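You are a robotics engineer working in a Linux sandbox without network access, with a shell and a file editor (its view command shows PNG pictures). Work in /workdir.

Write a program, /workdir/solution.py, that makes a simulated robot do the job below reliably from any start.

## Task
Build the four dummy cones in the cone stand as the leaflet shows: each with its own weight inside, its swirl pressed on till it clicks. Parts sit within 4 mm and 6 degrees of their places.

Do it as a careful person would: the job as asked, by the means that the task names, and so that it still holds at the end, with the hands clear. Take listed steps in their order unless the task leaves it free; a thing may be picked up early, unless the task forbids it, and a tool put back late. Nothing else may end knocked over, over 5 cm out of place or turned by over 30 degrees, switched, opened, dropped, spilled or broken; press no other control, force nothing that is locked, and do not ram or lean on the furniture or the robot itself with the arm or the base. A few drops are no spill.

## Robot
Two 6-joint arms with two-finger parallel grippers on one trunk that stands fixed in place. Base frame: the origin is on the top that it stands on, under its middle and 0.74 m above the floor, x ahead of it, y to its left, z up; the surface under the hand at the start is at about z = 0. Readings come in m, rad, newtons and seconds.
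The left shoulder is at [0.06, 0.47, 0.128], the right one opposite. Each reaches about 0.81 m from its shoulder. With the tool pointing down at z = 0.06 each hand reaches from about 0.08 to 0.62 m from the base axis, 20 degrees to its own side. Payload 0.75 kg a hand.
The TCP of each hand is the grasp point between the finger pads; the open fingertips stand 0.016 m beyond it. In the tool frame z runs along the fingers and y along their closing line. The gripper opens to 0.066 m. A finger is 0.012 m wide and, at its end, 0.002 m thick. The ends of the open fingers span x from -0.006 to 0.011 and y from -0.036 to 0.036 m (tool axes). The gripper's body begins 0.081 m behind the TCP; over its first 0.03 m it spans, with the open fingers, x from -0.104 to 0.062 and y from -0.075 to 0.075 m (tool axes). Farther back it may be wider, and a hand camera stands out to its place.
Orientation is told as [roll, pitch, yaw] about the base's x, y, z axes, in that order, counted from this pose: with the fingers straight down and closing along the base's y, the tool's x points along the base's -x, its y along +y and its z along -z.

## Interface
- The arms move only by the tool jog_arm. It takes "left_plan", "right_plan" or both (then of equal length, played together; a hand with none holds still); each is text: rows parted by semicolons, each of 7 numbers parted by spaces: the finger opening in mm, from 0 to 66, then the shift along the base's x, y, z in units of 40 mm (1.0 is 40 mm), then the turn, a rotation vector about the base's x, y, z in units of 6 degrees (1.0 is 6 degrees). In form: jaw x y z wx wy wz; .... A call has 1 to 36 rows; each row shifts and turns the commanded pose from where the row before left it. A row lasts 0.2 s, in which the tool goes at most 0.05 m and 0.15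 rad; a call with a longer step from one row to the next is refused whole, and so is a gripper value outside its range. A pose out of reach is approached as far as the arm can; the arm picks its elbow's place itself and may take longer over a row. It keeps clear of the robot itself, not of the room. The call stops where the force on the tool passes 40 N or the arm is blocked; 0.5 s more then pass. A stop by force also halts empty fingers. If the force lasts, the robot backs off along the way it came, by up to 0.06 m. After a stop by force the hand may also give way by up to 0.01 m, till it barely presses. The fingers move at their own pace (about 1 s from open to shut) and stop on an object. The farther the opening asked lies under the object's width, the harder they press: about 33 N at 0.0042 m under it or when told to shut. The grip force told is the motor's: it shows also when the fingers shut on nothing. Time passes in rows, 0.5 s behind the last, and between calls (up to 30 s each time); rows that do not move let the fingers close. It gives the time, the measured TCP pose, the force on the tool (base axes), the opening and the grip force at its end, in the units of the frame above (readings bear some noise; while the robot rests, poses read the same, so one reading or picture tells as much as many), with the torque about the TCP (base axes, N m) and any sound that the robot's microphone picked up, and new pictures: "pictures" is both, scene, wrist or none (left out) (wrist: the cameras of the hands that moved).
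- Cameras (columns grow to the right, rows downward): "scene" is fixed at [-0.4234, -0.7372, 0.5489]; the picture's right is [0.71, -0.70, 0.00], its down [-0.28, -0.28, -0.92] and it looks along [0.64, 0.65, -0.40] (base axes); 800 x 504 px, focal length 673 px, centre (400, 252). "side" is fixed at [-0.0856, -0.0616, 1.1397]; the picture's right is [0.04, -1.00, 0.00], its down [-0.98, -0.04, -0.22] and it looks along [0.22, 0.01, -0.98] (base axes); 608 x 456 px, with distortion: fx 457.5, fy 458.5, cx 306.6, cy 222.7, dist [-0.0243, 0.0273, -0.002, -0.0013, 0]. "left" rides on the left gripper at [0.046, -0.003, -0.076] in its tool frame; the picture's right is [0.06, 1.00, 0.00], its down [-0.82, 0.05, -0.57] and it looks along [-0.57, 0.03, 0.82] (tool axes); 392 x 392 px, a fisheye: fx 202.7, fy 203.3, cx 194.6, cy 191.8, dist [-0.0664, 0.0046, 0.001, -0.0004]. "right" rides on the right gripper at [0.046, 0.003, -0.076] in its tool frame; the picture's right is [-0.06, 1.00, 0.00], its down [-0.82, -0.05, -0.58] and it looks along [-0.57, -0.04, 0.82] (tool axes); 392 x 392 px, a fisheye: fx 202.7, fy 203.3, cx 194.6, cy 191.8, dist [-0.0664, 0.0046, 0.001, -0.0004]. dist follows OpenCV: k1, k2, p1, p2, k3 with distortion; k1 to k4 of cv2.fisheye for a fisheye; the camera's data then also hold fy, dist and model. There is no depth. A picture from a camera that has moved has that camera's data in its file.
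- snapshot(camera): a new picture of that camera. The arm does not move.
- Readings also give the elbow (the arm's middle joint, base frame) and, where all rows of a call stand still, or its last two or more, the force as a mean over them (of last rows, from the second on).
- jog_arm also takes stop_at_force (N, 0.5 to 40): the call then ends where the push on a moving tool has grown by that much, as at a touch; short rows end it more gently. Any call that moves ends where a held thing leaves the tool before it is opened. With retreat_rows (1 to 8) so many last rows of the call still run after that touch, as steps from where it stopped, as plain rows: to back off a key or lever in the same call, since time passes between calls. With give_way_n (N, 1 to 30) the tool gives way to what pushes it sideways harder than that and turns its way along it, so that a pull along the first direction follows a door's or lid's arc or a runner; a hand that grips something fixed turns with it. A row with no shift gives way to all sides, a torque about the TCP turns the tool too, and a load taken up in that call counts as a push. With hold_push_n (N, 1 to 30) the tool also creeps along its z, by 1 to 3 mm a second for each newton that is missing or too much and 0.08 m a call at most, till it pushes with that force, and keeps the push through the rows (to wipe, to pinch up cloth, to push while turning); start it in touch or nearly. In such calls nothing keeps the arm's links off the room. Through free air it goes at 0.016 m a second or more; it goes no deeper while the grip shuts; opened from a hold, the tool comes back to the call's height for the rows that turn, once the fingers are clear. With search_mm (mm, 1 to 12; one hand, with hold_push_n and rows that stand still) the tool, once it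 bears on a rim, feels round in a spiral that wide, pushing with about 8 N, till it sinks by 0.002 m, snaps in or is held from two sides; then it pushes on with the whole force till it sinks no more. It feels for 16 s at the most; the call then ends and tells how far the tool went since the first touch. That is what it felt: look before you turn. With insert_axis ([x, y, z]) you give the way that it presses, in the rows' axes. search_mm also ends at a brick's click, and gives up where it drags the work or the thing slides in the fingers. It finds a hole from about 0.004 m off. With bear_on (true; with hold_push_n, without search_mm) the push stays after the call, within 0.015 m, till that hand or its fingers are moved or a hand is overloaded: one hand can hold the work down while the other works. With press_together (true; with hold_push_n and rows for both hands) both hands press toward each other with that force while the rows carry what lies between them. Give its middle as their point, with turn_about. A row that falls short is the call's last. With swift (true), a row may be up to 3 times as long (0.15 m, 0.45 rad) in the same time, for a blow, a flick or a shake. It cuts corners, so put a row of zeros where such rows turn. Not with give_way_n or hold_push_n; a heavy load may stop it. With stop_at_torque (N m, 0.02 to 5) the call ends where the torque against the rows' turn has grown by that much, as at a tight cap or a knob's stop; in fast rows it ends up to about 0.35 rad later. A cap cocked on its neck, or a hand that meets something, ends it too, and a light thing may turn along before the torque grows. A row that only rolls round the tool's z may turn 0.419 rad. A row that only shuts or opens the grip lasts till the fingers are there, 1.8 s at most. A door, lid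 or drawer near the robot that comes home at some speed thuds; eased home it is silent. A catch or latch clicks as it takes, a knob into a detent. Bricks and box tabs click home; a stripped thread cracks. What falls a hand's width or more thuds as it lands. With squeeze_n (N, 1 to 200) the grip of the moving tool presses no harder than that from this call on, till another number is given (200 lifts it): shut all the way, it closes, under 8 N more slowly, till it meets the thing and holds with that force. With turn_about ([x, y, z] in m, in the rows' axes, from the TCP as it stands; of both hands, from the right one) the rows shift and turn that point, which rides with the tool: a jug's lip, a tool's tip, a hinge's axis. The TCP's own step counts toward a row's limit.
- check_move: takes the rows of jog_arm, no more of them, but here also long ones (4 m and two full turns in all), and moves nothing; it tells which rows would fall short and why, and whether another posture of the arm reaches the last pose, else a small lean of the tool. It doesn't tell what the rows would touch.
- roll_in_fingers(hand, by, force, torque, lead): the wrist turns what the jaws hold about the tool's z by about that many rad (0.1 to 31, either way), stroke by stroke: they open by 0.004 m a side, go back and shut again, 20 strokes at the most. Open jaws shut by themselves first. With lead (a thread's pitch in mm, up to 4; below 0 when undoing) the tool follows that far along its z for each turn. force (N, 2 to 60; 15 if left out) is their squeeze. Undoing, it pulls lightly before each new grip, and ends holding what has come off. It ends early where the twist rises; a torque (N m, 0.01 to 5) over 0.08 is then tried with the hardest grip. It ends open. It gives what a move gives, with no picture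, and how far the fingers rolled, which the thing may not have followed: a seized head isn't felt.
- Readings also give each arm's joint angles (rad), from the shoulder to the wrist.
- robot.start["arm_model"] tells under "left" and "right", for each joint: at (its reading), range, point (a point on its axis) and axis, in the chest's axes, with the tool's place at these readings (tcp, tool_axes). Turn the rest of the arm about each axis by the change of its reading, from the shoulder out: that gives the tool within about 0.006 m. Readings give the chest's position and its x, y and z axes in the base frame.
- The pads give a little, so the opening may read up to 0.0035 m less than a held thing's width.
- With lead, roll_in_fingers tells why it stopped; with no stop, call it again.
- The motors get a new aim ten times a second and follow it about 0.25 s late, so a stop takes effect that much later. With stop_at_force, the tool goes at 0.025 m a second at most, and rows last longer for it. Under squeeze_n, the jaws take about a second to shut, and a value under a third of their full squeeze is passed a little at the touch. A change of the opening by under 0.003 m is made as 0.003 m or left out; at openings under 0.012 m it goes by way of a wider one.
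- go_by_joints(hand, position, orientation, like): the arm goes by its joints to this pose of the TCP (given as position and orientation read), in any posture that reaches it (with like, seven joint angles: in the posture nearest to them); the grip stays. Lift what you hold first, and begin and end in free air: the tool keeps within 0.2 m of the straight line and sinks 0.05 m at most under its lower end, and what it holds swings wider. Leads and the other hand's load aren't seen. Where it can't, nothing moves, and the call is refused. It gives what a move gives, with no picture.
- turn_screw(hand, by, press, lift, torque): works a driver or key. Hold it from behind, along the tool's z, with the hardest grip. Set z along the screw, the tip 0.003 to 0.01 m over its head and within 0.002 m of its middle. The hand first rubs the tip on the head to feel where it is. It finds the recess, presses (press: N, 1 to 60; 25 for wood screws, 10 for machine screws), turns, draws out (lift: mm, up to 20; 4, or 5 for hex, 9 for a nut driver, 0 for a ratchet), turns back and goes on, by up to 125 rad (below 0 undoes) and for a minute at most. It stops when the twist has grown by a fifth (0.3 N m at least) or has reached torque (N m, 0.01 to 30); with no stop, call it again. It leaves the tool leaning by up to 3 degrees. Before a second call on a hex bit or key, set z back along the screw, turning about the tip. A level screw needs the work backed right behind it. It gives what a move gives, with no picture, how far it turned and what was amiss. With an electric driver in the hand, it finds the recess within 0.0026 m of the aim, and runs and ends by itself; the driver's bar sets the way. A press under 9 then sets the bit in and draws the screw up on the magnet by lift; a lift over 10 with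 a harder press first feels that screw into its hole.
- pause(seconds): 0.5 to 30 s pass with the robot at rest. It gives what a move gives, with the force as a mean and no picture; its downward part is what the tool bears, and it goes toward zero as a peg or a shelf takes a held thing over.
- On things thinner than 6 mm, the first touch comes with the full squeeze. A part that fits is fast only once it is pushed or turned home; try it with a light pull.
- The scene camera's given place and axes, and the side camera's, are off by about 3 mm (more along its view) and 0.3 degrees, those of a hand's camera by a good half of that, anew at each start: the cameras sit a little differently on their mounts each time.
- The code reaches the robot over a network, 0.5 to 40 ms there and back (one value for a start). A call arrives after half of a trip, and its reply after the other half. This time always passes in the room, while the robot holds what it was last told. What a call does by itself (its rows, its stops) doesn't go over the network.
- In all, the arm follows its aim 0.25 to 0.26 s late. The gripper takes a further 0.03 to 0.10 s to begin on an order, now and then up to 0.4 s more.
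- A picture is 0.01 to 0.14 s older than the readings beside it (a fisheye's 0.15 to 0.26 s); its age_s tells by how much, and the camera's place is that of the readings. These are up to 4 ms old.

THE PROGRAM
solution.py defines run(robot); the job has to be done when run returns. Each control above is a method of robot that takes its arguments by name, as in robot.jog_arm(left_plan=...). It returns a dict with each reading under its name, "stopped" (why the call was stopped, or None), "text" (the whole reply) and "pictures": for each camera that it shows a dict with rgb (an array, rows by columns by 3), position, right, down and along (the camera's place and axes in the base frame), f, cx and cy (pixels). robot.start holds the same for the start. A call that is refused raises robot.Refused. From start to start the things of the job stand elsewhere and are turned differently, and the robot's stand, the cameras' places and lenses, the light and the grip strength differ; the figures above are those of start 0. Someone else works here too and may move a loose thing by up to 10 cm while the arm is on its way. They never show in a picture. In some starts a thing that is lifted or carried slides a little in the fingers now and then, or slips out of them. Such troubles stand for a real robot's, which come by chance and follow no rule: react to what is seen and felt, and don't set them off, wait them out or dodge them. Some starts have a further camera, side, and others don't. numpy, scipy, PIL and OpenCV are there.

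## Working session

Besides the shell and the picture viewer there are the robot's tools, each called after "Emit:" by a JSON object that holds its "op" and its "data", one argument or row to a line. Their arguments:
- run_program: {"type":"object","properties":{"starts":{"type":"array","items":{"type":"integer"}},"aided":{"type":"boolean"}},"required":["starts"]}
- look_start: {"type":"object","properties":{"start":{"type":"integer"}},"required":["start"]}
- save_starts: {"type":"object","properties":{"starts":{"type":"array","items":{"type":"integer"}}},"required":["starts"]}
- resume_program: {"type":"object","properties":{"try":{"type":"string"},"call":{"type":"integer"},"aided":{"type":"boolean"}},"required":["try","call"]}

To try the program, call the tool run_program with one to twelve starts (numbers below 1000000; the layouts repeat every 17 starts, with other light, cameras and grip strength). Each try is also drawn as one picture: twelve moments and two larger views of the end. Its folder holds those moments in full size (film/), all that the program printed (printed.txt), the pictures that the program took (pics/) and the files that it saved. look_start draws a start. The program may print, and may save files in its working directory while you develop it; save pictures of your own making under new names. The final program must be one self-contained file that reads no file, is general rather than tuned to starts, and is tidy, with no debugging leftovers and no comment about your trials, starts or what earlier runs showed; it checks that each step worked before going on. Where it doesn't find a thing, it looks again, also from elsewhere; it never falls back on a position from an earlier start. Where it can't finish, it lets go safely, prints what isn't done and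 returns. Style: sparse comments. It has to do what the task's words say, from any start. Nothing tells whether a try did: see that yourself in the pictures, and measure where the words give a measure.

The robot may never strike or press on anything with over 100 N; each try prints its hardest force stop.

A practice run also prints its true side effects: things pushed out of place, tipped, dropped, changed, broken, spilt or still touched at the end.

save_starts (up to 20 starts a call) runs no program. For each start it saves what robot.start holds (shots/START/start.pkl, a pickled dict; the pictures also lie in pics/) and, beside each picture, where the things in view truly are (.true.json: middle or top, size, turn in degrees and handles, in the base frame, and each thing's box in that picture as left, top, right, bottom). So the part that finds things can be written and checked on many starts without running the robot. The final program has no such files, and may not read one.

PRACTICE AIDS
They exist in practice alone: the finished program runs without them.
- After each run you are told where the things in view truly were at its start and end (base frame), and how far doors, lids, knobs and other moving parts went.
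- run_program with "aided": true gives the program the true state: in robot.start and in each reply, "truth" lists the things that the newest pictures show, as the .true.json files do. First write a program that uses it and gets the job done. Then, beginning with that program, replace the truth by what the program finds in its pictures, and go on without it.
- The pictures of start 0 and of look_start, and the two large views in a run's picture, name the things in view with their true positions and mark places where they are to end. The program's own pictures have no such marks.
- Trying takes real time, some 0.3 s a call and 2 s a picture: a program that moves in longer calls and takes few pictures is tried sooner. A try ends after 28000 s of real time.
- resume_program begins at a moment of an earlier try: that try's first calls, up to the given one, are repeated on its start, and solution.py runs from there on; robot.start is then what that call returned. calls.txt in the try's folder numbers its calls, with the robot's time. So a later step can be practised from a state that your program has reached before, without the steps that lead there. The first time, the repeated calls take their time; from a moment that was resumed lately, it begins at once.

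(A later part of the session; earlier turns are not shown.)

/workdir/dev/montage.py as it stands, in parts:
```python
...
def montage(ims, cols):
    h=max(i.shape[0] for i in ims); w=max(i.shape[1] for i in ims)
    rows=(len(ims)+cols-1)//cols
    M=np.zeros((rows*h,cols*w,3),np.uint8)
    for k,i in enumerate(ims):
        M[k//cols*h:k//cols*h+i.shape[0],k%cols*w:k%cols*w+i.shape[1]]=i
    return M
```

Emit:
{"op": "run_program", "data": {
  "starts": [4,5,6,14,15,16],
  "aided": true
}}

```text
start 4: the program ran to its end; ended at 124 s after 50 calls; force stops 0; side effects: none; picture: runs/005_start4/film.png
truly, at the start (base frame, m): dummy cone middle [0.342, 0.272, 0.038], turned -141.0 degrees; ballast weight middle [0.205, 0.02, 0.044], turned -90.0 degrees; dummy cone middle [0.25, 0.397, 0.038], turned 72.0 degrees; ballast weight middle [0.205, 0.14, 0.044], turned -90.0 degrees; dummy cone middle [0.337, 0.423, 0.038], turned 113.0 degrees; ballast weight middle [0.205, -0.04, 0.044], turned -90.0 degrees; dummy cone middle [0.123, 0.18, 0.038], turned -23.0 degrees; ballast weight middle [0.205, 0.08, 0.044], turned -90.0 degrees; dummy swirl middle [0.434, -0.152, 0.035], turned 179.0 degrees; dummy swirl middle [0.346, -0.239, 0.035], turned -133.0 degrees; dummy swirl middle [0.44, 0.112, 0.035], turned 75.0 degrees; dummy swirl middle [0.342, -0.363, 0.035], turned 31.0 degrees; leaflet middle [0.591, 0.071, 0.133], turned -88.0 degrees
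truly, at the end (base frame, m): dummy cone middle [0.342, 0.272, 0.038], turned -141.0 degrees; ballast weight middle [0.205, 0.02, 0.044], turned -90.0 degrees; dummy cone middle [0.25, 0.397, 0.038], turned 72.0 degrees; ballast weight middle [0.205, 0.14, 0.044], turned -90.0 degrees; dummy cone middle [0.337, 0.423, 0.038], turned 113.0 degrees; ballast weight middle [0.205, -0.04, 0.044], turned -90.0 degrees; dummy cone middle [0.123, 0.18, 0.038], turned -23.0 degrees; ballast weight middle [0.205, 0.08, 0.044], turned -90.0 degrees; dummy swirl middle [0.434, -0.152, 0.035], turned 179.0 degrees; dummy swirl middle [0.346, -0.239, 0.035], turned -133.0 degrees; dummy swirl middle [0.44, 0.112, 0.035], turned 75.0 degrees; dummy swirl middle [0.342, -0.363, 0.035], turned 31.0 degrees
0.1233, 0.2137] [0.007, -0.19, 1.204] F [-1.8, -4.0, -1.5] g 0.0659 0.0 None real 2.6
 t 82.1 d [ 0.0596  0.0861 -0.0017] -> [0.2874, -0.0357, 0.2103] [-0.012, 0.009, 0.356] F [-5.2, -6.7, -3.7] g 0.0659 0.0 None real 3.1
 t 84.2 d [-0.0936 -0.0976  0.0046] -> [0.1947, -0.1304, 0.2106] [-0.007, -0.309, 0.445] F [1.0, 5.7, 2.2] g 0.0659 0.0 None real 5.2
 t 86.4 d [ 0.0718 -0.0885 -0.0594] -> [0.2659, -0.221, 0.1592] [0.012, -0.087, 0.405] F [2.0, 1.3, 1.0] g 0.0659 0.1 None real 3.3
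 t 88.1 d [0.045  0.0081 0.0358] -> [0.3096, -0.2135, 0.1938] [0.0, -0.018, 0.077] F [-2.6, -3.6, -2.9] g 0.0659 0.2 None real 2.6
 t 91.0 d [-0.0504  0.244   0.0057] -> [0.2614, 0.0297, 0.1957] [0.004, -0.323, 0.604] F [-1.5, -6.4, -2.3] g 0.0659 0.1 None real 3.3
 t 93.6 d [-0.0097 -0.2043  0.0367] -> [0.2535, -0.17, 0.2286] [-0.007, -0.059, 0.497] F [3.2, 4.4, 1.6] g 0.0659 0.0 None real 3.7
 t 95.5 d [ 0.036  -0.0661 -0.0591] -> [0.287, -0.2391, 0.1717] [0.003, -0.072, 0.651] F [3.0, 3.6, 0.4] g 0.0659 0.0 None real 2.5
 t 97.9 d [-0.0193  0.0313 -0.0451] -> [0.2674, -0.2088, 0.1356] [0.01, -0.363, 0.044] F [0.5, -0.2, 2.0] g 0.0659 0.0 None real 4.4
 t 100.6 d [-0.052   0.0496  0.0938] -> [0.2169, -0.1589, 0.2163] [-0.012, -0.314, 0.909] F [0.7, 0.7, -1.7] g 0.0659 0.2 None real 3.7
 t 102.4 d [ 0.0122 -0.0881 -0.0107] -> [0.2296, -0.245, 0.2134] [0.014, -0.386, 1.171] F [1.9, 3.2, 1.3] g 0.0659 0.2 None real 2.6
 t 105.1 d [ 0.0057  0.215  -0.0275] -> [0.234, -0.0332, 0.1848] [0.007, 0.039, 1.672] F [-1.8, -6.4, -2.2] g 0.0659 0.1 None real 5.6
 t 108.3 d [ 0.1135 -0.1109  0.0051] -> [0.3469, -0.1401, 0.1809] [-0.016, -0.323, 0.616] F [4.3, 5.5, 1.3] g 0.0659 0.0 None real 4.9
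 t 110.8 d [-0.1538  0.1331  0.0153] -> [0.1941, -0.0115, 0.2053] [-0.007, -0.236, 0.419] F [-0.9, -8.0, -2.1] g 0.0659 0.1 None real 2.9
 t 113.3 d [ 0.1009 -0.1732 -0.0626] -> [0.2932, -0.1818, 0.1384] [-0.009, -0.084, 0.119] F [3.7, 4.2, 0.6] g 0.0659 0.0 None real 3.5
 t 117.1 d [-0.1026  0.0909  0.0895] -> [0.192, -0.0934, 0.2336] [0.025, -0.241, 1.557] F [-2.4, -3.3, -2.5] g 0.0659 0.0 None real 6.0
 t 120.0 d [ 0.0624 -0.1482 -0.1062] -> [0.2514, -0.2403, 0.1267] [-0.014, -0.337, 0.576] F [2.6, 4.2, 1.3] g 0.0659 0.0 None real 3.9
 t 122.0 d [0.0542 0.0376 0.0923] -> [0.3049, -0.2031, 0.2191] [0.01, -0.251, 0.735] F [-3.7, -3.7, -3.9] g 0.0659 0.2 None real 2.7
 t 124.3 d [-0.0049 -0.2469  0.0609] -> [0.3042, -0.4453, 0.2805] [0.0, 0.011, 0.007] F [-1.9, 0.0, -3.3] g 0.0659 0.1 None real 1.8

start 5: the program ran to its end; ended at 133 s after 50 calls; force stops 0; side effects: none; picture: runs/005_start5/film.png
truly, at the start (base frame, m): dummy cone middle [0.088, 0.073, 0.038], turned -46.0 degrees; ballast weight middle [0.205, -0.03, 0.044], turned -90.0 degrees; dummy cone middle [0.165, 0.204, 0.038], turned -77.0 degrees; ballast weight middle [0.205, 0.09, 0.044], turned -90.0 degrees; dummy cone middle [0.421, 0.297, 0.038], turned -147.0 degrees; ballast weight middle [0.205, -0.09, 0.044], turned -90.0 degrees; dummy cone middle [0.014, 0.208, 0.038], turned 134.0 degrees; ballast weight middle [0.205, 0.03, 0.044], turned -90.0 degrees; dummy swirl middle [0.417, -0.12, 0.035], turned 4.0 degrees; dummy swirl middle [0.302, -0.261, 0.035], turned -148.0 degrees; dummy swirl middle [0.195, -0.272, 0.035], turned -173.0 degrees; dummy swirl middle [0.079, -0.115, 0.035], turned 100.0 degrees; leaflet middle [0.582, 0.028, 0.133],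 turned -92.0 degrees
truly, at the end (base frame, m): dummy cone middle [0.088, 0.073, 0.038], turned -46.0 degrees; ballast weight middle [0.205, -0.03, 0.044], turned -90.0 degrees; dummy cone middle [0.165, 0.204, 0.038], turned -77.0 degrees; ballast weight middle [0.205, 0.09, 0.044], turned -90.0 degrees; dummy cone middle [0.421, 0.297, 0.038], turned -147.0 degrees; ballast weight middle [0.205, -0.09, 0.044], turned -90.0 degrees; dummy cone middle [0.014, 0.208, 0.038], turned 134.0 degrees; ballast weight middle [0.205, 0.03, 0.044], turned -90.0 degrees; dummy swirl middle [0.417, -0.12, 0.035], turned 4.0 degrees; dummy swirl middle [0.302, -0.261, 0.035], turned -148.0 degrees; dummy swirl middle [0.195, -0.272, 0.035], turned -173.0 degrees; dummy swirl middle [0.079, -0.115, 0.035], turned 100.0 degrees
 -0.2383, 0.1781] [0.017, -0.265, 1.445] F [2.5, 4.3, -0.2] g 0.0661 0.1 None real 5.8
 t 86.6 d [0.1207 0.0346 0.0406] -> [0.3042, -0.2039, 0.2188] [-0.02, -0.351, -0.34] F [-2.2, -3.6, -2.1] g 0.0661 0.0 None real 6.1
 t 90.3 d [ 0.0471  0.0596 -0.0409] -> [0.3522, -0.1446, 0.1781] [0.003, 0.08, 1.061] F [-4.7, -4.7, -1.9] g 0.0661 0.1 None real 6.5
 t 92.7 d [-0.1002 -0.122   0.0184] -> [0.2528, -0.2642, 0.195] [0.0, -0.054, 0.737] F [3.7, 3.8, 2.0] g 0.0661 0.0 None real 2.9
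 t 94.4 d [ 0.0761 -0.0073  0.0401] -> [0.3268, -0.2734, 0.2385] [0.009, -0.031, 1.073] F [-4.7, -2.8, -3.0] g 0.0661 0.1 None real 2.6
 t 97.1 d [-0.0451  0.0053 -0.0432] -> [0.286, -0.2671, 0.1913] [-0.023, 0.024, 0.126] F [4.4, 2.7, 1.3] g 0.0661 0.0 None real 5.0
 t 100.8 d [-0.0884 -0.0079 -0.0704] -> [0.1959, -0.276, 0.124] [0.029, -0.051, 1.56] F [3.2, 3.8, 1.2] g 0.0661 0.0 None real 3.8
 t 104.3 d [0.0842 0.3156 0.0027] -> [0.2801, 0.0373, 0.1236] [-0.03, -0.398, 0.216] F [-2.5, -8.1, -2.1] g 0.0661 0.1 None real 6.2
 t 107.3 d [-0.0093 -0.2437  0.0004] -> [0.2707, -0.202, 0.1207] [0.0, -0.08, 0.426] F [3.2, 3.2, -1.2] g 0.0661 0.0 None real 3.3
 t 109.4 d [0.0756 0.0083 0.0891] -> [0.3445, -0.1951, 0.2147] [0.017, 0.076, 0.986] F [-4.5, -3.6, -3.0] g 0.0661 0.0 None real 3.3
 t 112.1 d [-0.1276  0.173  -0.0004] -> [0.2196, -0.0236, 0.2113] [-0.002, -0.377, 1.402] F [-0.3, -1.0, 0.5] g 0.0661 0.2 None real 3.1
 t 115.2 d [-0.042   0.0597  0.0243] -> [0.1777, 0.0379, 0.2365] [-0.019, -0.384, 0.25] F [-0.3, -8.4, -4.6] g 0.0661 0.2 None real 3.4
 t 118.3 d [ 0.0253 -0.026  -0.0552] -> [0.2022, 0.0127, 0.1697] [0.017, -0.202, 1.419] F [1.4, 4.6, 0.4] g 0.0661 0.1 None real 4.0
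 t 120.2 d [ 0.094   0.0131 -0.0346] -> [0.2936, 0.022, 0.1463] [-0.002, -0.216, 1.026] F [-3.0, -6.3, -1.7] g 0.0661 0.1 None real 2.4
 t 123.0 d [-0.0203 -0.1445  0.0254] -> [0.2761, -0.1161, 0.1643] [-0.028, 0.003, 0.206] F [3.8, 6.4, 0.2] g 0.0661 0.1 None real 3.3
 t 125.3 d [ 0.0861 -0.1375  0.0031] -> [0.3628, -0.2551, 0.1713] [0.005, -0.291, -0.038] F [4.5, 3.4, 0.2] g 0.0661 0.1 None real 5.1
 t 126.8 d [-0.0114  0.0301  0.0388] -> [0.3511, -0.2277, 0.2168] [0.012, -0.157, 0.026] F [-3.8, -3.3, -3.1] g 0.0661 0.1 None real 2.0
 t 129.7 d [-0.1699  0.1806  0.0153] -> [0.1833, -0.0463, 0.2315] [-0.002, 0.045, 0.508] F [-1.7, -6.6, -3.8] g 0.0661 0.1 None real 5.0
 t 133.2 d [ 0.1167 -0.4037  0.0485] -> [0.2975, -0.4466, 0.2771] [0.01, 0.011, 0.005] F [-1.9, -0.2, -3.7] g 0.0661 0.0 None real 2.8

start 6: the program ran to its end; ended at 128 s after 50 calls; force stops 0; side effects: none; picture: runs/005_start6/film.png
truly, at the start (base frame, m): dummy cone middle [0.371, 0.211, 0.038], turned 102.0 degrees; ballast weight middle [0.155, -0.03, 0.044], turned -90.0 degrees; dummy cone middle [0.202, 0.404, 0.038], turned -49.0 degrees; ballast weight middle [0.155, 0.09, 0.044], turned -90.0 degrees; dummy cone middle [0.034, 0.11, 0.038], turned 133.0 degrees; ballast weight middle [0.155, -0.09, 0.044], turned -90.0 degrees; dummy cone middle [0.196, 0.279, 0.038], turned 93.0 degrees; ballast weight middle [0.155, 0.03, 0.044], turned -90.0 degrees; dummy swirl middle [0.257, -0.382, 0.035], turned 109.0 degrees; dummy swirl middle [0.118, -0.189, 0.035], turned -140.0 degrees; dummy swirl middle [0.343, -0.308, 0.035], turned -158.0 degrees; dummy swirl middle [0.464, -0.19, 0.035], turned -83.0 degrees; leaflet middle [0.562, 0.074, 0.133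], turned -91.0 degrees
truly, at the end (base frame, m): dummy cone middle [0.371, 0.211, 0.038], turned 102.0 degrees; ballast weight middle [0.155, -0.03, 0.044], turned -90.0 degrees; dummy cone middle [0.202, 0.404, 0.038], turned -49.0 degrees; ballast weight middle [0.155, 0.09, 0.044], turned -90.0 degrees; dummy cone middle [0.034, 0.11, 0.038], turned 133.0 degrees; ballast weight middle [0.155, -0.09, 0.044], turned -90.0 degrees; dummy cone middle [0.196, 0.279, 0.038], turned 93.0 degrees; ballast weight middle [0.155, 0.03, 0.044], turned -90.0 degrees; dummy swirl middle [0.257, -0.382, 0.035], turned 109.0 degrees; dummy swirl middle [0.118, -0.189, 0.035], turned -140.0 degrees; dummy swirl middle [0.343, -0.308, 0.035], turned -158.0 degrees; dummy swirl middle [0.464, -0.19, 0.035], turned -83.0 degrees
.2881, 0.2178] [-0.014, -0.003, 0.263] F [4.4, 4.1, 0.5] g 0.0659 0.0 None real 5.9
 t 81.5 d [-0.013   0.2045 -0.0486] -> [0.269, -0.088, 0.1696] [0.0, 0.017, 0.12] F [-4.0, -6.8, -3.0] g 0.0659 0.0 None real 3.2
 t 84.2 d [-0.0615 -0.1151  0.0052] -> [0.2068, -0.2012, 0.1724] [0.007, -0.159, 0.965] F [2.8, 5.5, 2.2] g 0.0659 0.1 None real 5.5
 t 86.2 d [-0.0343 -0.0951 -0.0368] -> [0.1711, -0.2963, 0.1428] [0.008, -0.41, 1.213] F [1.5, 4.3, 2.0] g 0.0659 0.0 None real 2.9
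 t 89.3 d [ 0.0832  0.2584 -0.0115] -> [0.2548, -0.0412, 0.1274] [-0.007, -0.119, 0.827] F [-2.7, -6.7, -2.9] g 0.0659 0.1 None real 3.9
 t 91.3 d [0.0695 0.0311 0.0039] -> [0.3227, -0.009, 0.131] [-0.007, -0.119, 0.408] F [-3.8, -9.5, -3.4] g 0.0659 0.0 None real 5.5
 t 94.2 d [-0.101  -0.2406 -0.0109] -> [0.2252, -0.2475, 0.121] [0.0, -0.258, 0.536] F [1.9, 5.6, 0.5] g 0.0659 0.2 None real 5.9
 t 97.6 d [-0.0538  0.2998  0.1148] -> [0.1718, 0.0508, 0.2311] [0.0, -0.37, 0.667] F [-1.2, -10.5, -4.5] g 0.0659 0.1 None real 6.1
 t 100.7 d [ 0.0989 -0.2794 -0.0244] -> [0.271, -0.2237, 0.2066] [0.008, -0.101, 0.724] F [2.8, 5.0, 0.4] g 0.0659 0.0 None real 4.3
 t 102.7 d [-0.0534 -0.028  -0.0561] -> [0.2171, -0.2546, 0.1551] [0.012, -0.195, 1.15] F [4.0, 3.8, 1.7] g 0.0659 0.0 None real 2.7
 t 106.0 d [0.0578 0.1811 0.084 ] -> [0.2749, -0.0748, 0.2383] [-0.019, -0.202, -0.063] F [-2.3, -7.7, -4.3] g 0.0659 0.1 None real 3.8
 t 108.8 d [-0.0167 -0.0946 -0.0176] -> [0.2571, -0.1647, 0.2157] [0.004, -0.334, 0.838] F [2.7, 6.1, 2.7] g 0.0659 0.1 None real 4.1
 t 111.3 d [-0.0625  0.1605 -0.0696] -> [0.1964, -0.0099, 0.1505] [0.0, -0.293, 1.007] F [-1.5, -7.4, -2.4] g 0.0659 0.0 None real 3.3
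 t 114.3 d [ 0.0921 -0.0576  0.0239] -> [0.2842, -0.0664, 0.1756] [-0.007, -0.382, -0.011] F [-2.0, -6.6, -3.5] g 0.0659 0.1 None real 3.2
 t 117.2 d [-0.1036  0.096   0.0102] -> [0.1849, 0.0289, 0.1847] [0.012, -0.229, 1.033] F [-1.8, -8.7, -4.2] g 0.0659 0.0 None real 5.8
 t 120.4 d [ 0.0764 -0.2693 -0.0066] -> [0.2601, -0.2346, 0.1793] [0.012, -0.183, 1.258] F [2.9, 5.3, 0.9] g 0.0659 0.0 None real 3.3
 t 122.5 d [-0.0438  0.0668  0.0431] -> [0.2153, -0.1717, 0.2229] [-0.014, -0.324, 0.686] F [-2.2, -5.4, -3.4] g 0.0659 0.1 None real 3.8
 t 124.8 d [ 0.0623  0.0681 -0.0737] -> [0.2744, -0.1046, 0.1497] [0.007, -0.03, 1.276] F [-4.8, -5.3, -2.7] g 0.0659 0.1 None real 2.9
 t 128.0 d [ 0.0256 -0.3454  0.1303] -> [0.3058, -0.4446, 0.2738] [-0.007, 0.018, 0.012] F [0.6, 0.2, -3.5] g 0.0659 0.0 None real 2.2

start 14: the program ran to its end; ended at 137 s after 50 calls; force stops 0; side effects: none; picture: runs/005_start14/film.png
truly, at the start (base frame, m): dummy cone middle [0.215, 0.283, 0.038], turned 71.0 degrees; ballast weight middle [0.255, -0.03, 0.044], turned -90.0 degrees; dummy cone middle [0.502, 0.065, 0.038], turned 104.0 degrees; ballast weight middle [0.255, 0.09, 0.044], turned -90.0 degrees; dummy cone middle [0.143, 0.085, 0.038], turned -12.0 degrees; ballast weight middle [0.255, -0.09, 0.044], turned -90.0 degrees; dummy cone middle [0.351, 0.284, 0.038], turned -145.0 degrees; ballast weight middle [0.255, 0.03, 0.044], turned -90.0 degrees; dummy swirl middle [0.132, -0.346, 0.035], turned -17.0 degrees; dummy swirl middle [0.284, -0.243, 0.035], turned 100.0 degrees; dummy swirl middle [0.495, -0.209, 0.035], turned -105.0 degrees; dummy swirl middle [0.146, -0.229, 0.035], turned -100.0 degrees; leaflet middle [0.655, -0.082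, 0.133], turned -92.0 degrees
truly, at the end (base frame, m): dummy cone middle [0.215, 0.283, 0.038], turned 71.0 degrees; ballast weight middle [0.255, -0.03, 0.044], turned -90.0 degrees; dummy cone middle [0.502, 0.065, 0.038], turned 104.0 degrees; ballast weight middle [0.255, 0.09, 0.044], turned -90.0 degrees; dummy cone middle [0.143, 0.085, 0.038], turned -12.0 degrees; ballast weight middle [0.255, -0.09, 0.044], turned -90.0 degrees; dummy cone middle [0.351, 0.284, 0.038], turned -145.0 degrees; ballast weight middle [0.255, 0.03, 0.044], turned -90.0 degrees; dummy swirl middle [0.132, -0.346, 0.035], turned -17.0 degrees; dummy swirl middle [0.284, -0.243, 0.035], turned 100.0 degrees; dummy swirl middle [0.495, -0.209, 0.035], turned -105.0 degrees; dummy swirl middle [0.146, -0.229, 0.035], turned -100.0 degrees
3465, -0.1664, 0.2253] [-0.005, -0.052, 0.335] F [-4.4, -4.6, -4.2] g 0.066 0.0 None real 4.9
 t 86.9 d [ 0.0618  0.0112 -0.0565] -> [0.4092, -0.1551, 0.1734] [0.01, -0.244, 1.061] F [1.0, 1.0, 2.8] g 0.066 0.0 None real 4.1
 t 89.3 d [-0.1602  0.0752 -0.0106] -> [0.25, -0.0803, 0.1505] [-0.014, -0.222, 0.654] F [0.9, 1.2, -1.1] g 0.066 0.0 None real 4.7
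 t 91.4 d [ 0.0026 -0.1344  0.0293] -> [0.2524, -0.2124, 0.1859] [0.019, -0.108, 1.194] F [2.5, 4.4, 1.9] g 0.066 0.0 None real 2.9
 t 93.8 d [-0.001   0.1636 -0.0481] -> [0.2493, -0.0564, 0.1393] [-0.004, -0.318, 1.323] F [-2.3, -5.4, -1.3] g 0.066 0.0 None real 2.6
 t 97.7 d [-0.0043 -0.2263 -0.0014] -> [0.2468, -0.2747, 0.1386] [-0.019, -0.077, -0.232] F [4.7, 4.4, -0.4] g 0.066 0.1 None real 3.5
 t 101.6 d [0.0496 0.2086 0.0157] -> [0.2947, -0.0712, 0.1533] [0.019, 0.049, 1.332] F [-4.6, -7.9, -2.5] g 0.066 0.0 None real 5.4
 t 104.6 d [-0.0368 -0.0471 -0.0143] -> [0.26, -0.1158, 0.132] [-0.028, -0.192, 0.337] F [4.0, 6.5, 1.1] g 0.066 0.0 None real 2.6
 t 106.9 d [0.1478 0.0613 0.0129] -> [0.4033, -0.0554, 0.1493] [0.012, -0.312, 0.326] F [-6.2, -7.1, -1.6] g 0.066 0.1 None real 5.1
 t 109.7 d [-0.1598 -0.0628  0.0194] -> [0.2478, -0.1169, 0.1639] [0.014, -0.327, 1.19] F [4.2, 4.9, 1.4] g 0.066 0.1 None real 2.8
 t 113.6 d [ 0.0052 -0.1495  0.0321] -> [0.2532, -0.264, 0.2036] [-0.017, 0.019, -0.335] F [3.1, 4.8, 1.1] g 0.066 0.1 None real 3.9
 t 115.9 d [ 0.1354  0.071  -0.0266] -> [0.3852, -0.197, 0.1772] [0.002, 0.026, -0.293] F [-5.2, -4.4, -2.3] g 0.066 0.1 None real 5.3
 t 117.9 d [-0.0708 -0.079   0.0541] -> [0.3186, -0.2741, 0.2297] [-0.002, -0.187, -0.164] F [4.5, 3.8, 2.3] g 0.066 0.1 None real 2.5
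 t 121.0 d [ 0.0242  0.1679 -0.0132] -> [0.3406, -0.1096, 0.218] [0.018, -0.057, 0.927] F [-5.4, -7.2, -3.8] g 0.066 0.1 None real 3.1
 t 124.8 d [ 0.0203 -0.136  -0.0738] -> [0.3605, -0.2428, 0.1385] [-0.038, -0.274, -0.527] F [4.1, 5.1, 0.8] g 0.066 0.0 None real 3.9
 t 127.5 d [-0.062   0.0767  0.0992] -> [0.2994, -0.1698, 0.2428] [0.025, -0.059, 0.304] F [-3.8, -4.9, -3.8] g 0.066 0.0 None real 2.9
 t 130.4 d [-0.0733 -0.0951 -0.0364] -> [0.2268, -0.2619, 0.2082] [0.017, -0.061, 1.321] F [3.7, 4.3, 2.4] g 0.066 0.0 None real 5.5
 t 133.6 d [ 0.1004  0.2799 -0.0399] -> [0.3249, 0.015, 0.1647] [-0.004, -0.155, 1.177] F [-4.2, -9.7, -3.7] g 0.066 0.1 None real 3.3
 t 137.3 d [-0.0249 -0.465   0.1153] -> [0.3027, -0.4469, 0.279] [-0.005, 0.011, 0.008] F [-0.3, -0.2, -3.6] g 0.066 0.1 None real 2.8

start 15: the program ran to its end; ended at 128 s after 50 calls; force stops 0; side effects: none; picture: runs/005_start15/film.png
truly, at the start (base frame, m): dummy cone middle [0.145, 0.214, 0.038], turned 22.0 degrees; ballast weight middle [0.205, -0.08, 0.044], turned -90.0 degrees; dummy cone middle [0.188, 0.101, 0.038], turned -74.0 degrees; ballast weight middle [0.205, 0.04, 0.044], turned -90.0 degrees; dummy cone middle [0.294, 0.287, 0.038], turned -71.0 degrees; ballast weight middle [0.205, -0.14, 0.044], turned -90.0 degrees; dummy cone middle [0.36, 0.391, 0.038], turned 177.0 degrees; ballast weight middle [0.205, -0.02, 0.044], turned -90.0 degrees; dummy swirl middle [0.291, -0.375, 0.035], turned 8.0 degrees; dummy swirl middle [0.042, -0.21, 0.035], turned -54.0 degrees; dummy swirl middle [0.532, -0.32, 0.035], turned 104.0 degrees; dummy swirl middle [0.348, -0.478, 0.035], turned -21.0 degrees; leaflet middle [0.507, 0.056, 0.133], turned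 -81.0 degrees
truly, at the end (base frame, m): dummy cone middle [0.145, 0.214, 0.038], turned 22.0 degrees; ballast weight middle [0.205, -0.08, 0.044], turned -90.0 degrees; dummy cone middle [0.188, 0.101, 0.038], turned -74.0 degrees; ballast weight middle [0.205, 0.04, 0.044], turned -90.0 degrees; dummy cone middle [0.294, 0.287, 0.038], turned -71.0 degrees; ballast weight middle [0.205, -0.14, 0.044], turned -90.0 degrees; dummy cone middle [0.36, 0.391, 0.038], turned 177.0 degrees; ballast weight middle [0.205, -0.02, 0.044], turned -90.0 degrees; dummy swirl middle [0.291, -0.375, 0.035], turned 8.0 degrees; dummy swirl middle [0.042, -0.21, 0.035], turned -54.0 degrees; dummy swirl middle [0.532, -0.32, 0.035], turned 104.0 degrees; dummy swirl middle [0.348, -0.478, 0.035], turned -21.0 degrees
 -> [0.308, -0.0168, 0.127] [0.012, -0.065, 1.155] F [-4.1, -9.1, -2.1] g 0.066 0.0 None real 4.8
 t 87.1 d [ 0.0475 -0.2183  0.0829] -> [0.3557, -0.2275, 0.2055] [-0.004, 0.082, 0.597] F [4.8, 5.0, 2.5] g 0.066 0.1 None real 3.6
 t 90.1 d [-0.1667  0.186  -0.0246] -> [0.189, -0.0461, 0.1844] [-0.002, 0.075, 0.848] F [-1.1, -6.9, -2.3] g 0.066 0.0 None real 3.3
 t 92.2 d [ 0.1012 -0.0232 -0.0621] -> [0.2882, -0.0672, 0.121] [-0.005, -0.084, 0.562] F [2.1, 4.3, 2.3] g 0.066 0.1 None real 2.4
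 t 94.5 d [-0.0123 -0.1466  0.0786] -> [0.2795, -0.211, 0.1994] [-0.01, 0.061, 0.007] F [4.7, 4.9, 1.3] g 0.066 0.1 None real 2.5
 t 96.5 d [ 0.0741 -0.0818  0.0142] -> [0.3504, -0.2959, 0.2178] [0.014, 0.066, 0.267] F [-5.0, -2.9, -3.6] g 0.066 0.0 None real 2.0
 t 98.6 d [-0.0343  0.129  -0.049 ] -> [0.3138, -0.1696, 0.1669] [0.003, -0.026, 0.708] F [-2.9, -4.2, -1.7] g 0.066 0.3 None real 2.7
 t 100.3 d [0.0349 0.0305 0.0697] -> [0.3484, -0.1365, 0.2362] [0.002, -0.223, 0.899] F [-3.9, -4.5, -3.1] g 0.066 0.0 None real 2.3
 t 102.2 d [-0.0831 -0.0754 -0.0042] -> [0.2701, -0.21, 0.233] [0.0, -0.358, 0.948] F [3.6, 4.1, 3.2] g 0.066 0.1 None real 2.1
 t 104.8 d [-0.0282  0.1848 -0.0641] -> [0.2414, -0.0285, 0.1677] [-0.003, -0.119, 1.086] F [-3.2, -7.4, -3.6] g 0.066 0.0 None real 3.1
 t 107.3 d [-0.0481  0.0668 -0.0243] -> [0.1913, 0.0369, 0.1423] [-0.016, -0.096, 0.307] F [-0.8, -9.7, -3.1] g 0.066 0.1 None real 4.8
 t 110.2 d [ 0.0208 -0.0685  0.0268] -> [0.2131, -0.0252, 0.1577] [0.017, 0.035, 1.299] F [3.1, 9.2, 1.7] g 0.066 0.1 None real 3.2
 t 112.4 d [ 0.0182  0.0291 -0.0327] -> [0.2289, -0.0013, 0.1377] [-0.007, 0.044, 0.714] F [-3.5, -8.5, -2.7] g 0.066 0.1 None real 2.9
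 t 114.7 d [ 0.0308 -0.1509  0.0498] -> [0.2604, -0.1505, 0.1848] [0.017, -0.221, 1.297] F [3.1, 4.5, 1.1] g 0.066 0.0 None real 2.8
 t 117.2 d [ 0.0868 -0.1548 -0.0347] -> [0.3471, -0.3049, 0.1517] [0.007, -0.27, 0.904] F [4.0, 2.1, 1.6] g 0.066 0.0 None real 4.6
 t 120.4 d [-0.1421  0.2369 -0.0274] -> [0.2072, -0.0731, 0.1291] [-0.01, -0.227, 1.3] F [-2.8, -6.0, -1.2] g 0.066 0.0 None real 3.8
 t 122.9 d [ 0.1594 -0.102  -0.0052] -> [0.3607, -0.1727, 0.1231] [0.004, -0.01, 1.396] F [-5.7, -4.3, -3.6] g 0.066 0.0 None real 2.8
 t 125.0 d [-0.0597 -0.1021  0.0507] -> [0.3084, -0.2722, 0.1712] [0.01, -0.298, 1.641] F [4.5, 4.3, 1.3] g 0.066 0.0 None real 2.7
 t 128.4 d [-0.0084 -0.1778  0.1088] -> [0.2959, -0.4483, 0.2833] [-0.017, -0.002, 0.014] F [-4.4, -0.1, -4.4] g 0.066 0.1 None real 2.6

start 16: the program ran to its end; ended at 137 s after 50 calls; force stops 0; side effects: none; picture: runs/005_start16/film.png
truly, at the start (base frame, m): dummy cone middle [0.079, 0.3, 0.038], turned 111.0 degrees; ballast weight middle [0.155, -0.03, 0.044], turned -90.0 degrees; dummy cone middle [0.389, 0.082, 0.038], turned -63.0 degrees; ballast weight middle [0.155, 0.09, 0.044], turned -90.0 degrees; dummy cone middle [0.278, 0.392, 0.038], turned -15.0 degrees; ballast weight middle [0.155, -0.09, 0.044], turned -90.0 degrees; dummy cone middle [0.372, 0.26, 0.038], turned -119.0 degrees; ballast weight middle [0.155, 0.03, 0.044], turned -90.0 degrees; dummy swirl middle [0.186, -0.269, 0.035], turned -76.0 degrees; dummy swirl middle [0.311, -0.418, 0.035], turned -137.0 degrees; dummy swirl middle [0.368, -0.281, 0.035], turned 131.0 degrees; dummy swirl middle [0.071, -0.134, 0.035], turned 163.0 degrees; leaflet middle [0.55, 0.016, 0.133], turned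 -88.0 degrees
truly, at the end (base frame, m): dummy cone middle [0.079, 0.3, 0.038], turned 111.0 degrees; ballast weight middle [0.155, -0.03, 0.044], turned -90.0 degrees; dummy cone middle [0.389, 0.082, 0.038], turned -63.0 degrees; ballast weight middle [0.155, 0.09, 0.044], turned -90.0 degrees; dummy cone middle [0.278, 0.392, 0.038], turned -15.0 degrees; ballast weight middle [0.155, -0.09, 0.044], turned -90.0 degrees; dummy cone middle [0.372, 0.26, 0.038], turned -119.0 degrees; ballast weight middle [0.155, 0.03, 0.044], turned -90.0 degrees; dummy swirl middle [0.186, -0.269, 0.035], turned -76.0 degrees; dummy swirl middle [0.311, -0.418, 0.035], turned -137.0 degrees; dummy swirl middle [0.368, -0.281, 0.035], turned 131.0 degrees; dummy swirl middle [0.071, -0.134, 0.035], turned 163.0 degrees
2128] [-0.003, -0.213, 1.126] F [-1.9, -9.3, -4.2] g 0.0659 0.0 None real 5.5
 t 91.7 d [ 0.0027 -0.1945  0.0134] -> [0.1797, -0.1424, 0.2236] [-0.017, -0.045, 0.407] F [2.5, 6.7, 2.0] g 0.0659 0.2 None real 3.3
 t 93.8 d [ 0.1023 -0.0446 -0.0628] -> [0.2817, -0.1906, 0.1674] [0.014, -0.164, 0.176] F [0.9, 2.2, 2.8] g 0.0659 0.0 None real 2.7
 t 96.3 d [ 0.0337  0.1786 -0.0381] -> [0.3161, -0.0158, 0.125] [0.005, -0.005, 0.925] F [-6.2, -8.9, -2.3] g 0.0659 0.1 None real 2.9
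 t 97.8 d [-0.0199  0.0463 -0.0002] -> [0.2964, 0.0315, 0.1241] [0.0, -0.075, 0.88] F [-3.2, -7.2, -1.3] g 0.0659 0.1 None real 2.4
 t 101.4 d [-0.1245 -0.3257  0.0583] -> [0.172, -0.2888, 0.1899] [-0.003, -0.354, 0.285] F [1.6, 4.3, 1.1] g 0.0659 0.1 None real 3.7
 t 104.9 d [ 0.0352  0.3262 -0.0286] -> [0.2061, 0.0332, 0.1563] [0.009, -0.239, 1.635] F [-2.3, -8.4, -2.8] g 0.0659 0.0 None real 6.4
 t 107.4 d [ 0.0237 -0.1816  0.0816] -> [0.2306, -0.1407, 0.2358] [0.002, -0.113, 1.279] F [2.7, 4.9, 1.7] g 0.0659 0.1 None real 3.8
 t 110.3 d [-0.0233  0.1607 -0.0099] -> [0.2068, 0.0148, 0.2274] [-0.017, -0.263, 0.238] F [-1.9, -10.7, -4.5] g 0.0659 0.0 None real 5.1
 t 113.1 d [ 0.034  -0.211  -0.0353] -> [0.2398, -0.1945, 0.1927] [-0.009, -0.155, 0.417] F [1.9, 5.0, 2.6] g 0.0659 0.1 None real 5.1
 t 114.6 d [0.0124 0.0467 0.0202] -> [0.2511, -0.1537, 0.2145] [0.009, -0.281, 0.381] F [-1.1, -5.2, -2.9] g 0.0659 0.1 None real 2.7
 t 117.1 d [ 0.0449  0.1871 -0.0648] -> [0.2986, 0.0349, 0.1469] [0.007, -0.149, 0.869] F [-4.7, -9.7, -3.6] g 0.0659 0.0 None real 3.1
 t 119.2 d [-0.0231 -0.0687  0.0908] -> [0.2752, -0.0263, 0.2276] [0.016, -0.249, 1.379] F [4.7, 8.0, 2.8] g 0.0659 0.0 None real 2.8
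 t 123.5 d [ 0.0309 -0.2294 -0.0812] -> [0.3047, -0.2573, 0.1566] [-0.036, -0.117, -0.41] F [4.7, 4.3, 1.1] g 0.0659 0.2 None real 7.0
 t 126.7 d [-0.1337 -0.0075  0.0752] -> [0.1719, -0.2673, 0.2315] [0.014, -0.08, 0.648] F [0.0, 1.0, -3.1] g 0.0659 0.0 None real 3.6
 t 129.4 d [0.1353 0.0564 0.0005] -> [0.3049, -0.2131, 0.2348] [0.019, -0.148, 1.518] F [-4.3, -3.4, -3.3] g 0.0659 0.1 None real 5.6
 t 132.5 d [-0.0396 -0.0293 -0.0495] -> [0.2678, -0.2394, 0.1836] [-0.021, -0.04, 0.435] F [3.8, 3.9, 0.7] g 0.0659 0.2 None real 3.2
 t 134.7 d [ 0.0231 -0.0089 -0.0517] -> [0.289, -0.25, 0.1345] [-0.005, -0.278, -0.03] F [2.5, 2.2, 1.6] g 0.0659 0.1 None real 2.6
 t 137.0 d [ 0.011  -0.2     0.1455] -> [0.2981, -0.4482, 0.2805] [0.016, -0.005, -0.011] F [-3.2, -0.7, -4.3] g 0.0659 0.1 None real 2.2
```

```bash
ls /workdir/runs
```

```text
002_start3
004_start3
005_start14
005_start15
005_start16
005_start4
005_start5
005_start6
```

```bash
cd /workdir; python3 - <<'E'
import sys; sys.path.insert(0,'dev')
from cam import *; from montage import *
ims=[]
for s,ks in [(4,(8,30)),(5,(12,33)),(6,(9,40)),(14,(10,36)),(15,(7,44)),(16,(20,31))]:
    L=pickle.load(open(f'runs/005_start{s}/log.pkl','rb'))
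    for k in ks:
        p=list(L[k][1]['pictures'].values())[0]
        ims.append(cv2.resize(p['rgb'][:300,:,::-1],None,fx=1.27,fy=1.27,interpolation=cv2.INTER_CUBIC))
cv2.imwrite('v/a.png',montage(ims,4))
E
```

```text
(no output)
```

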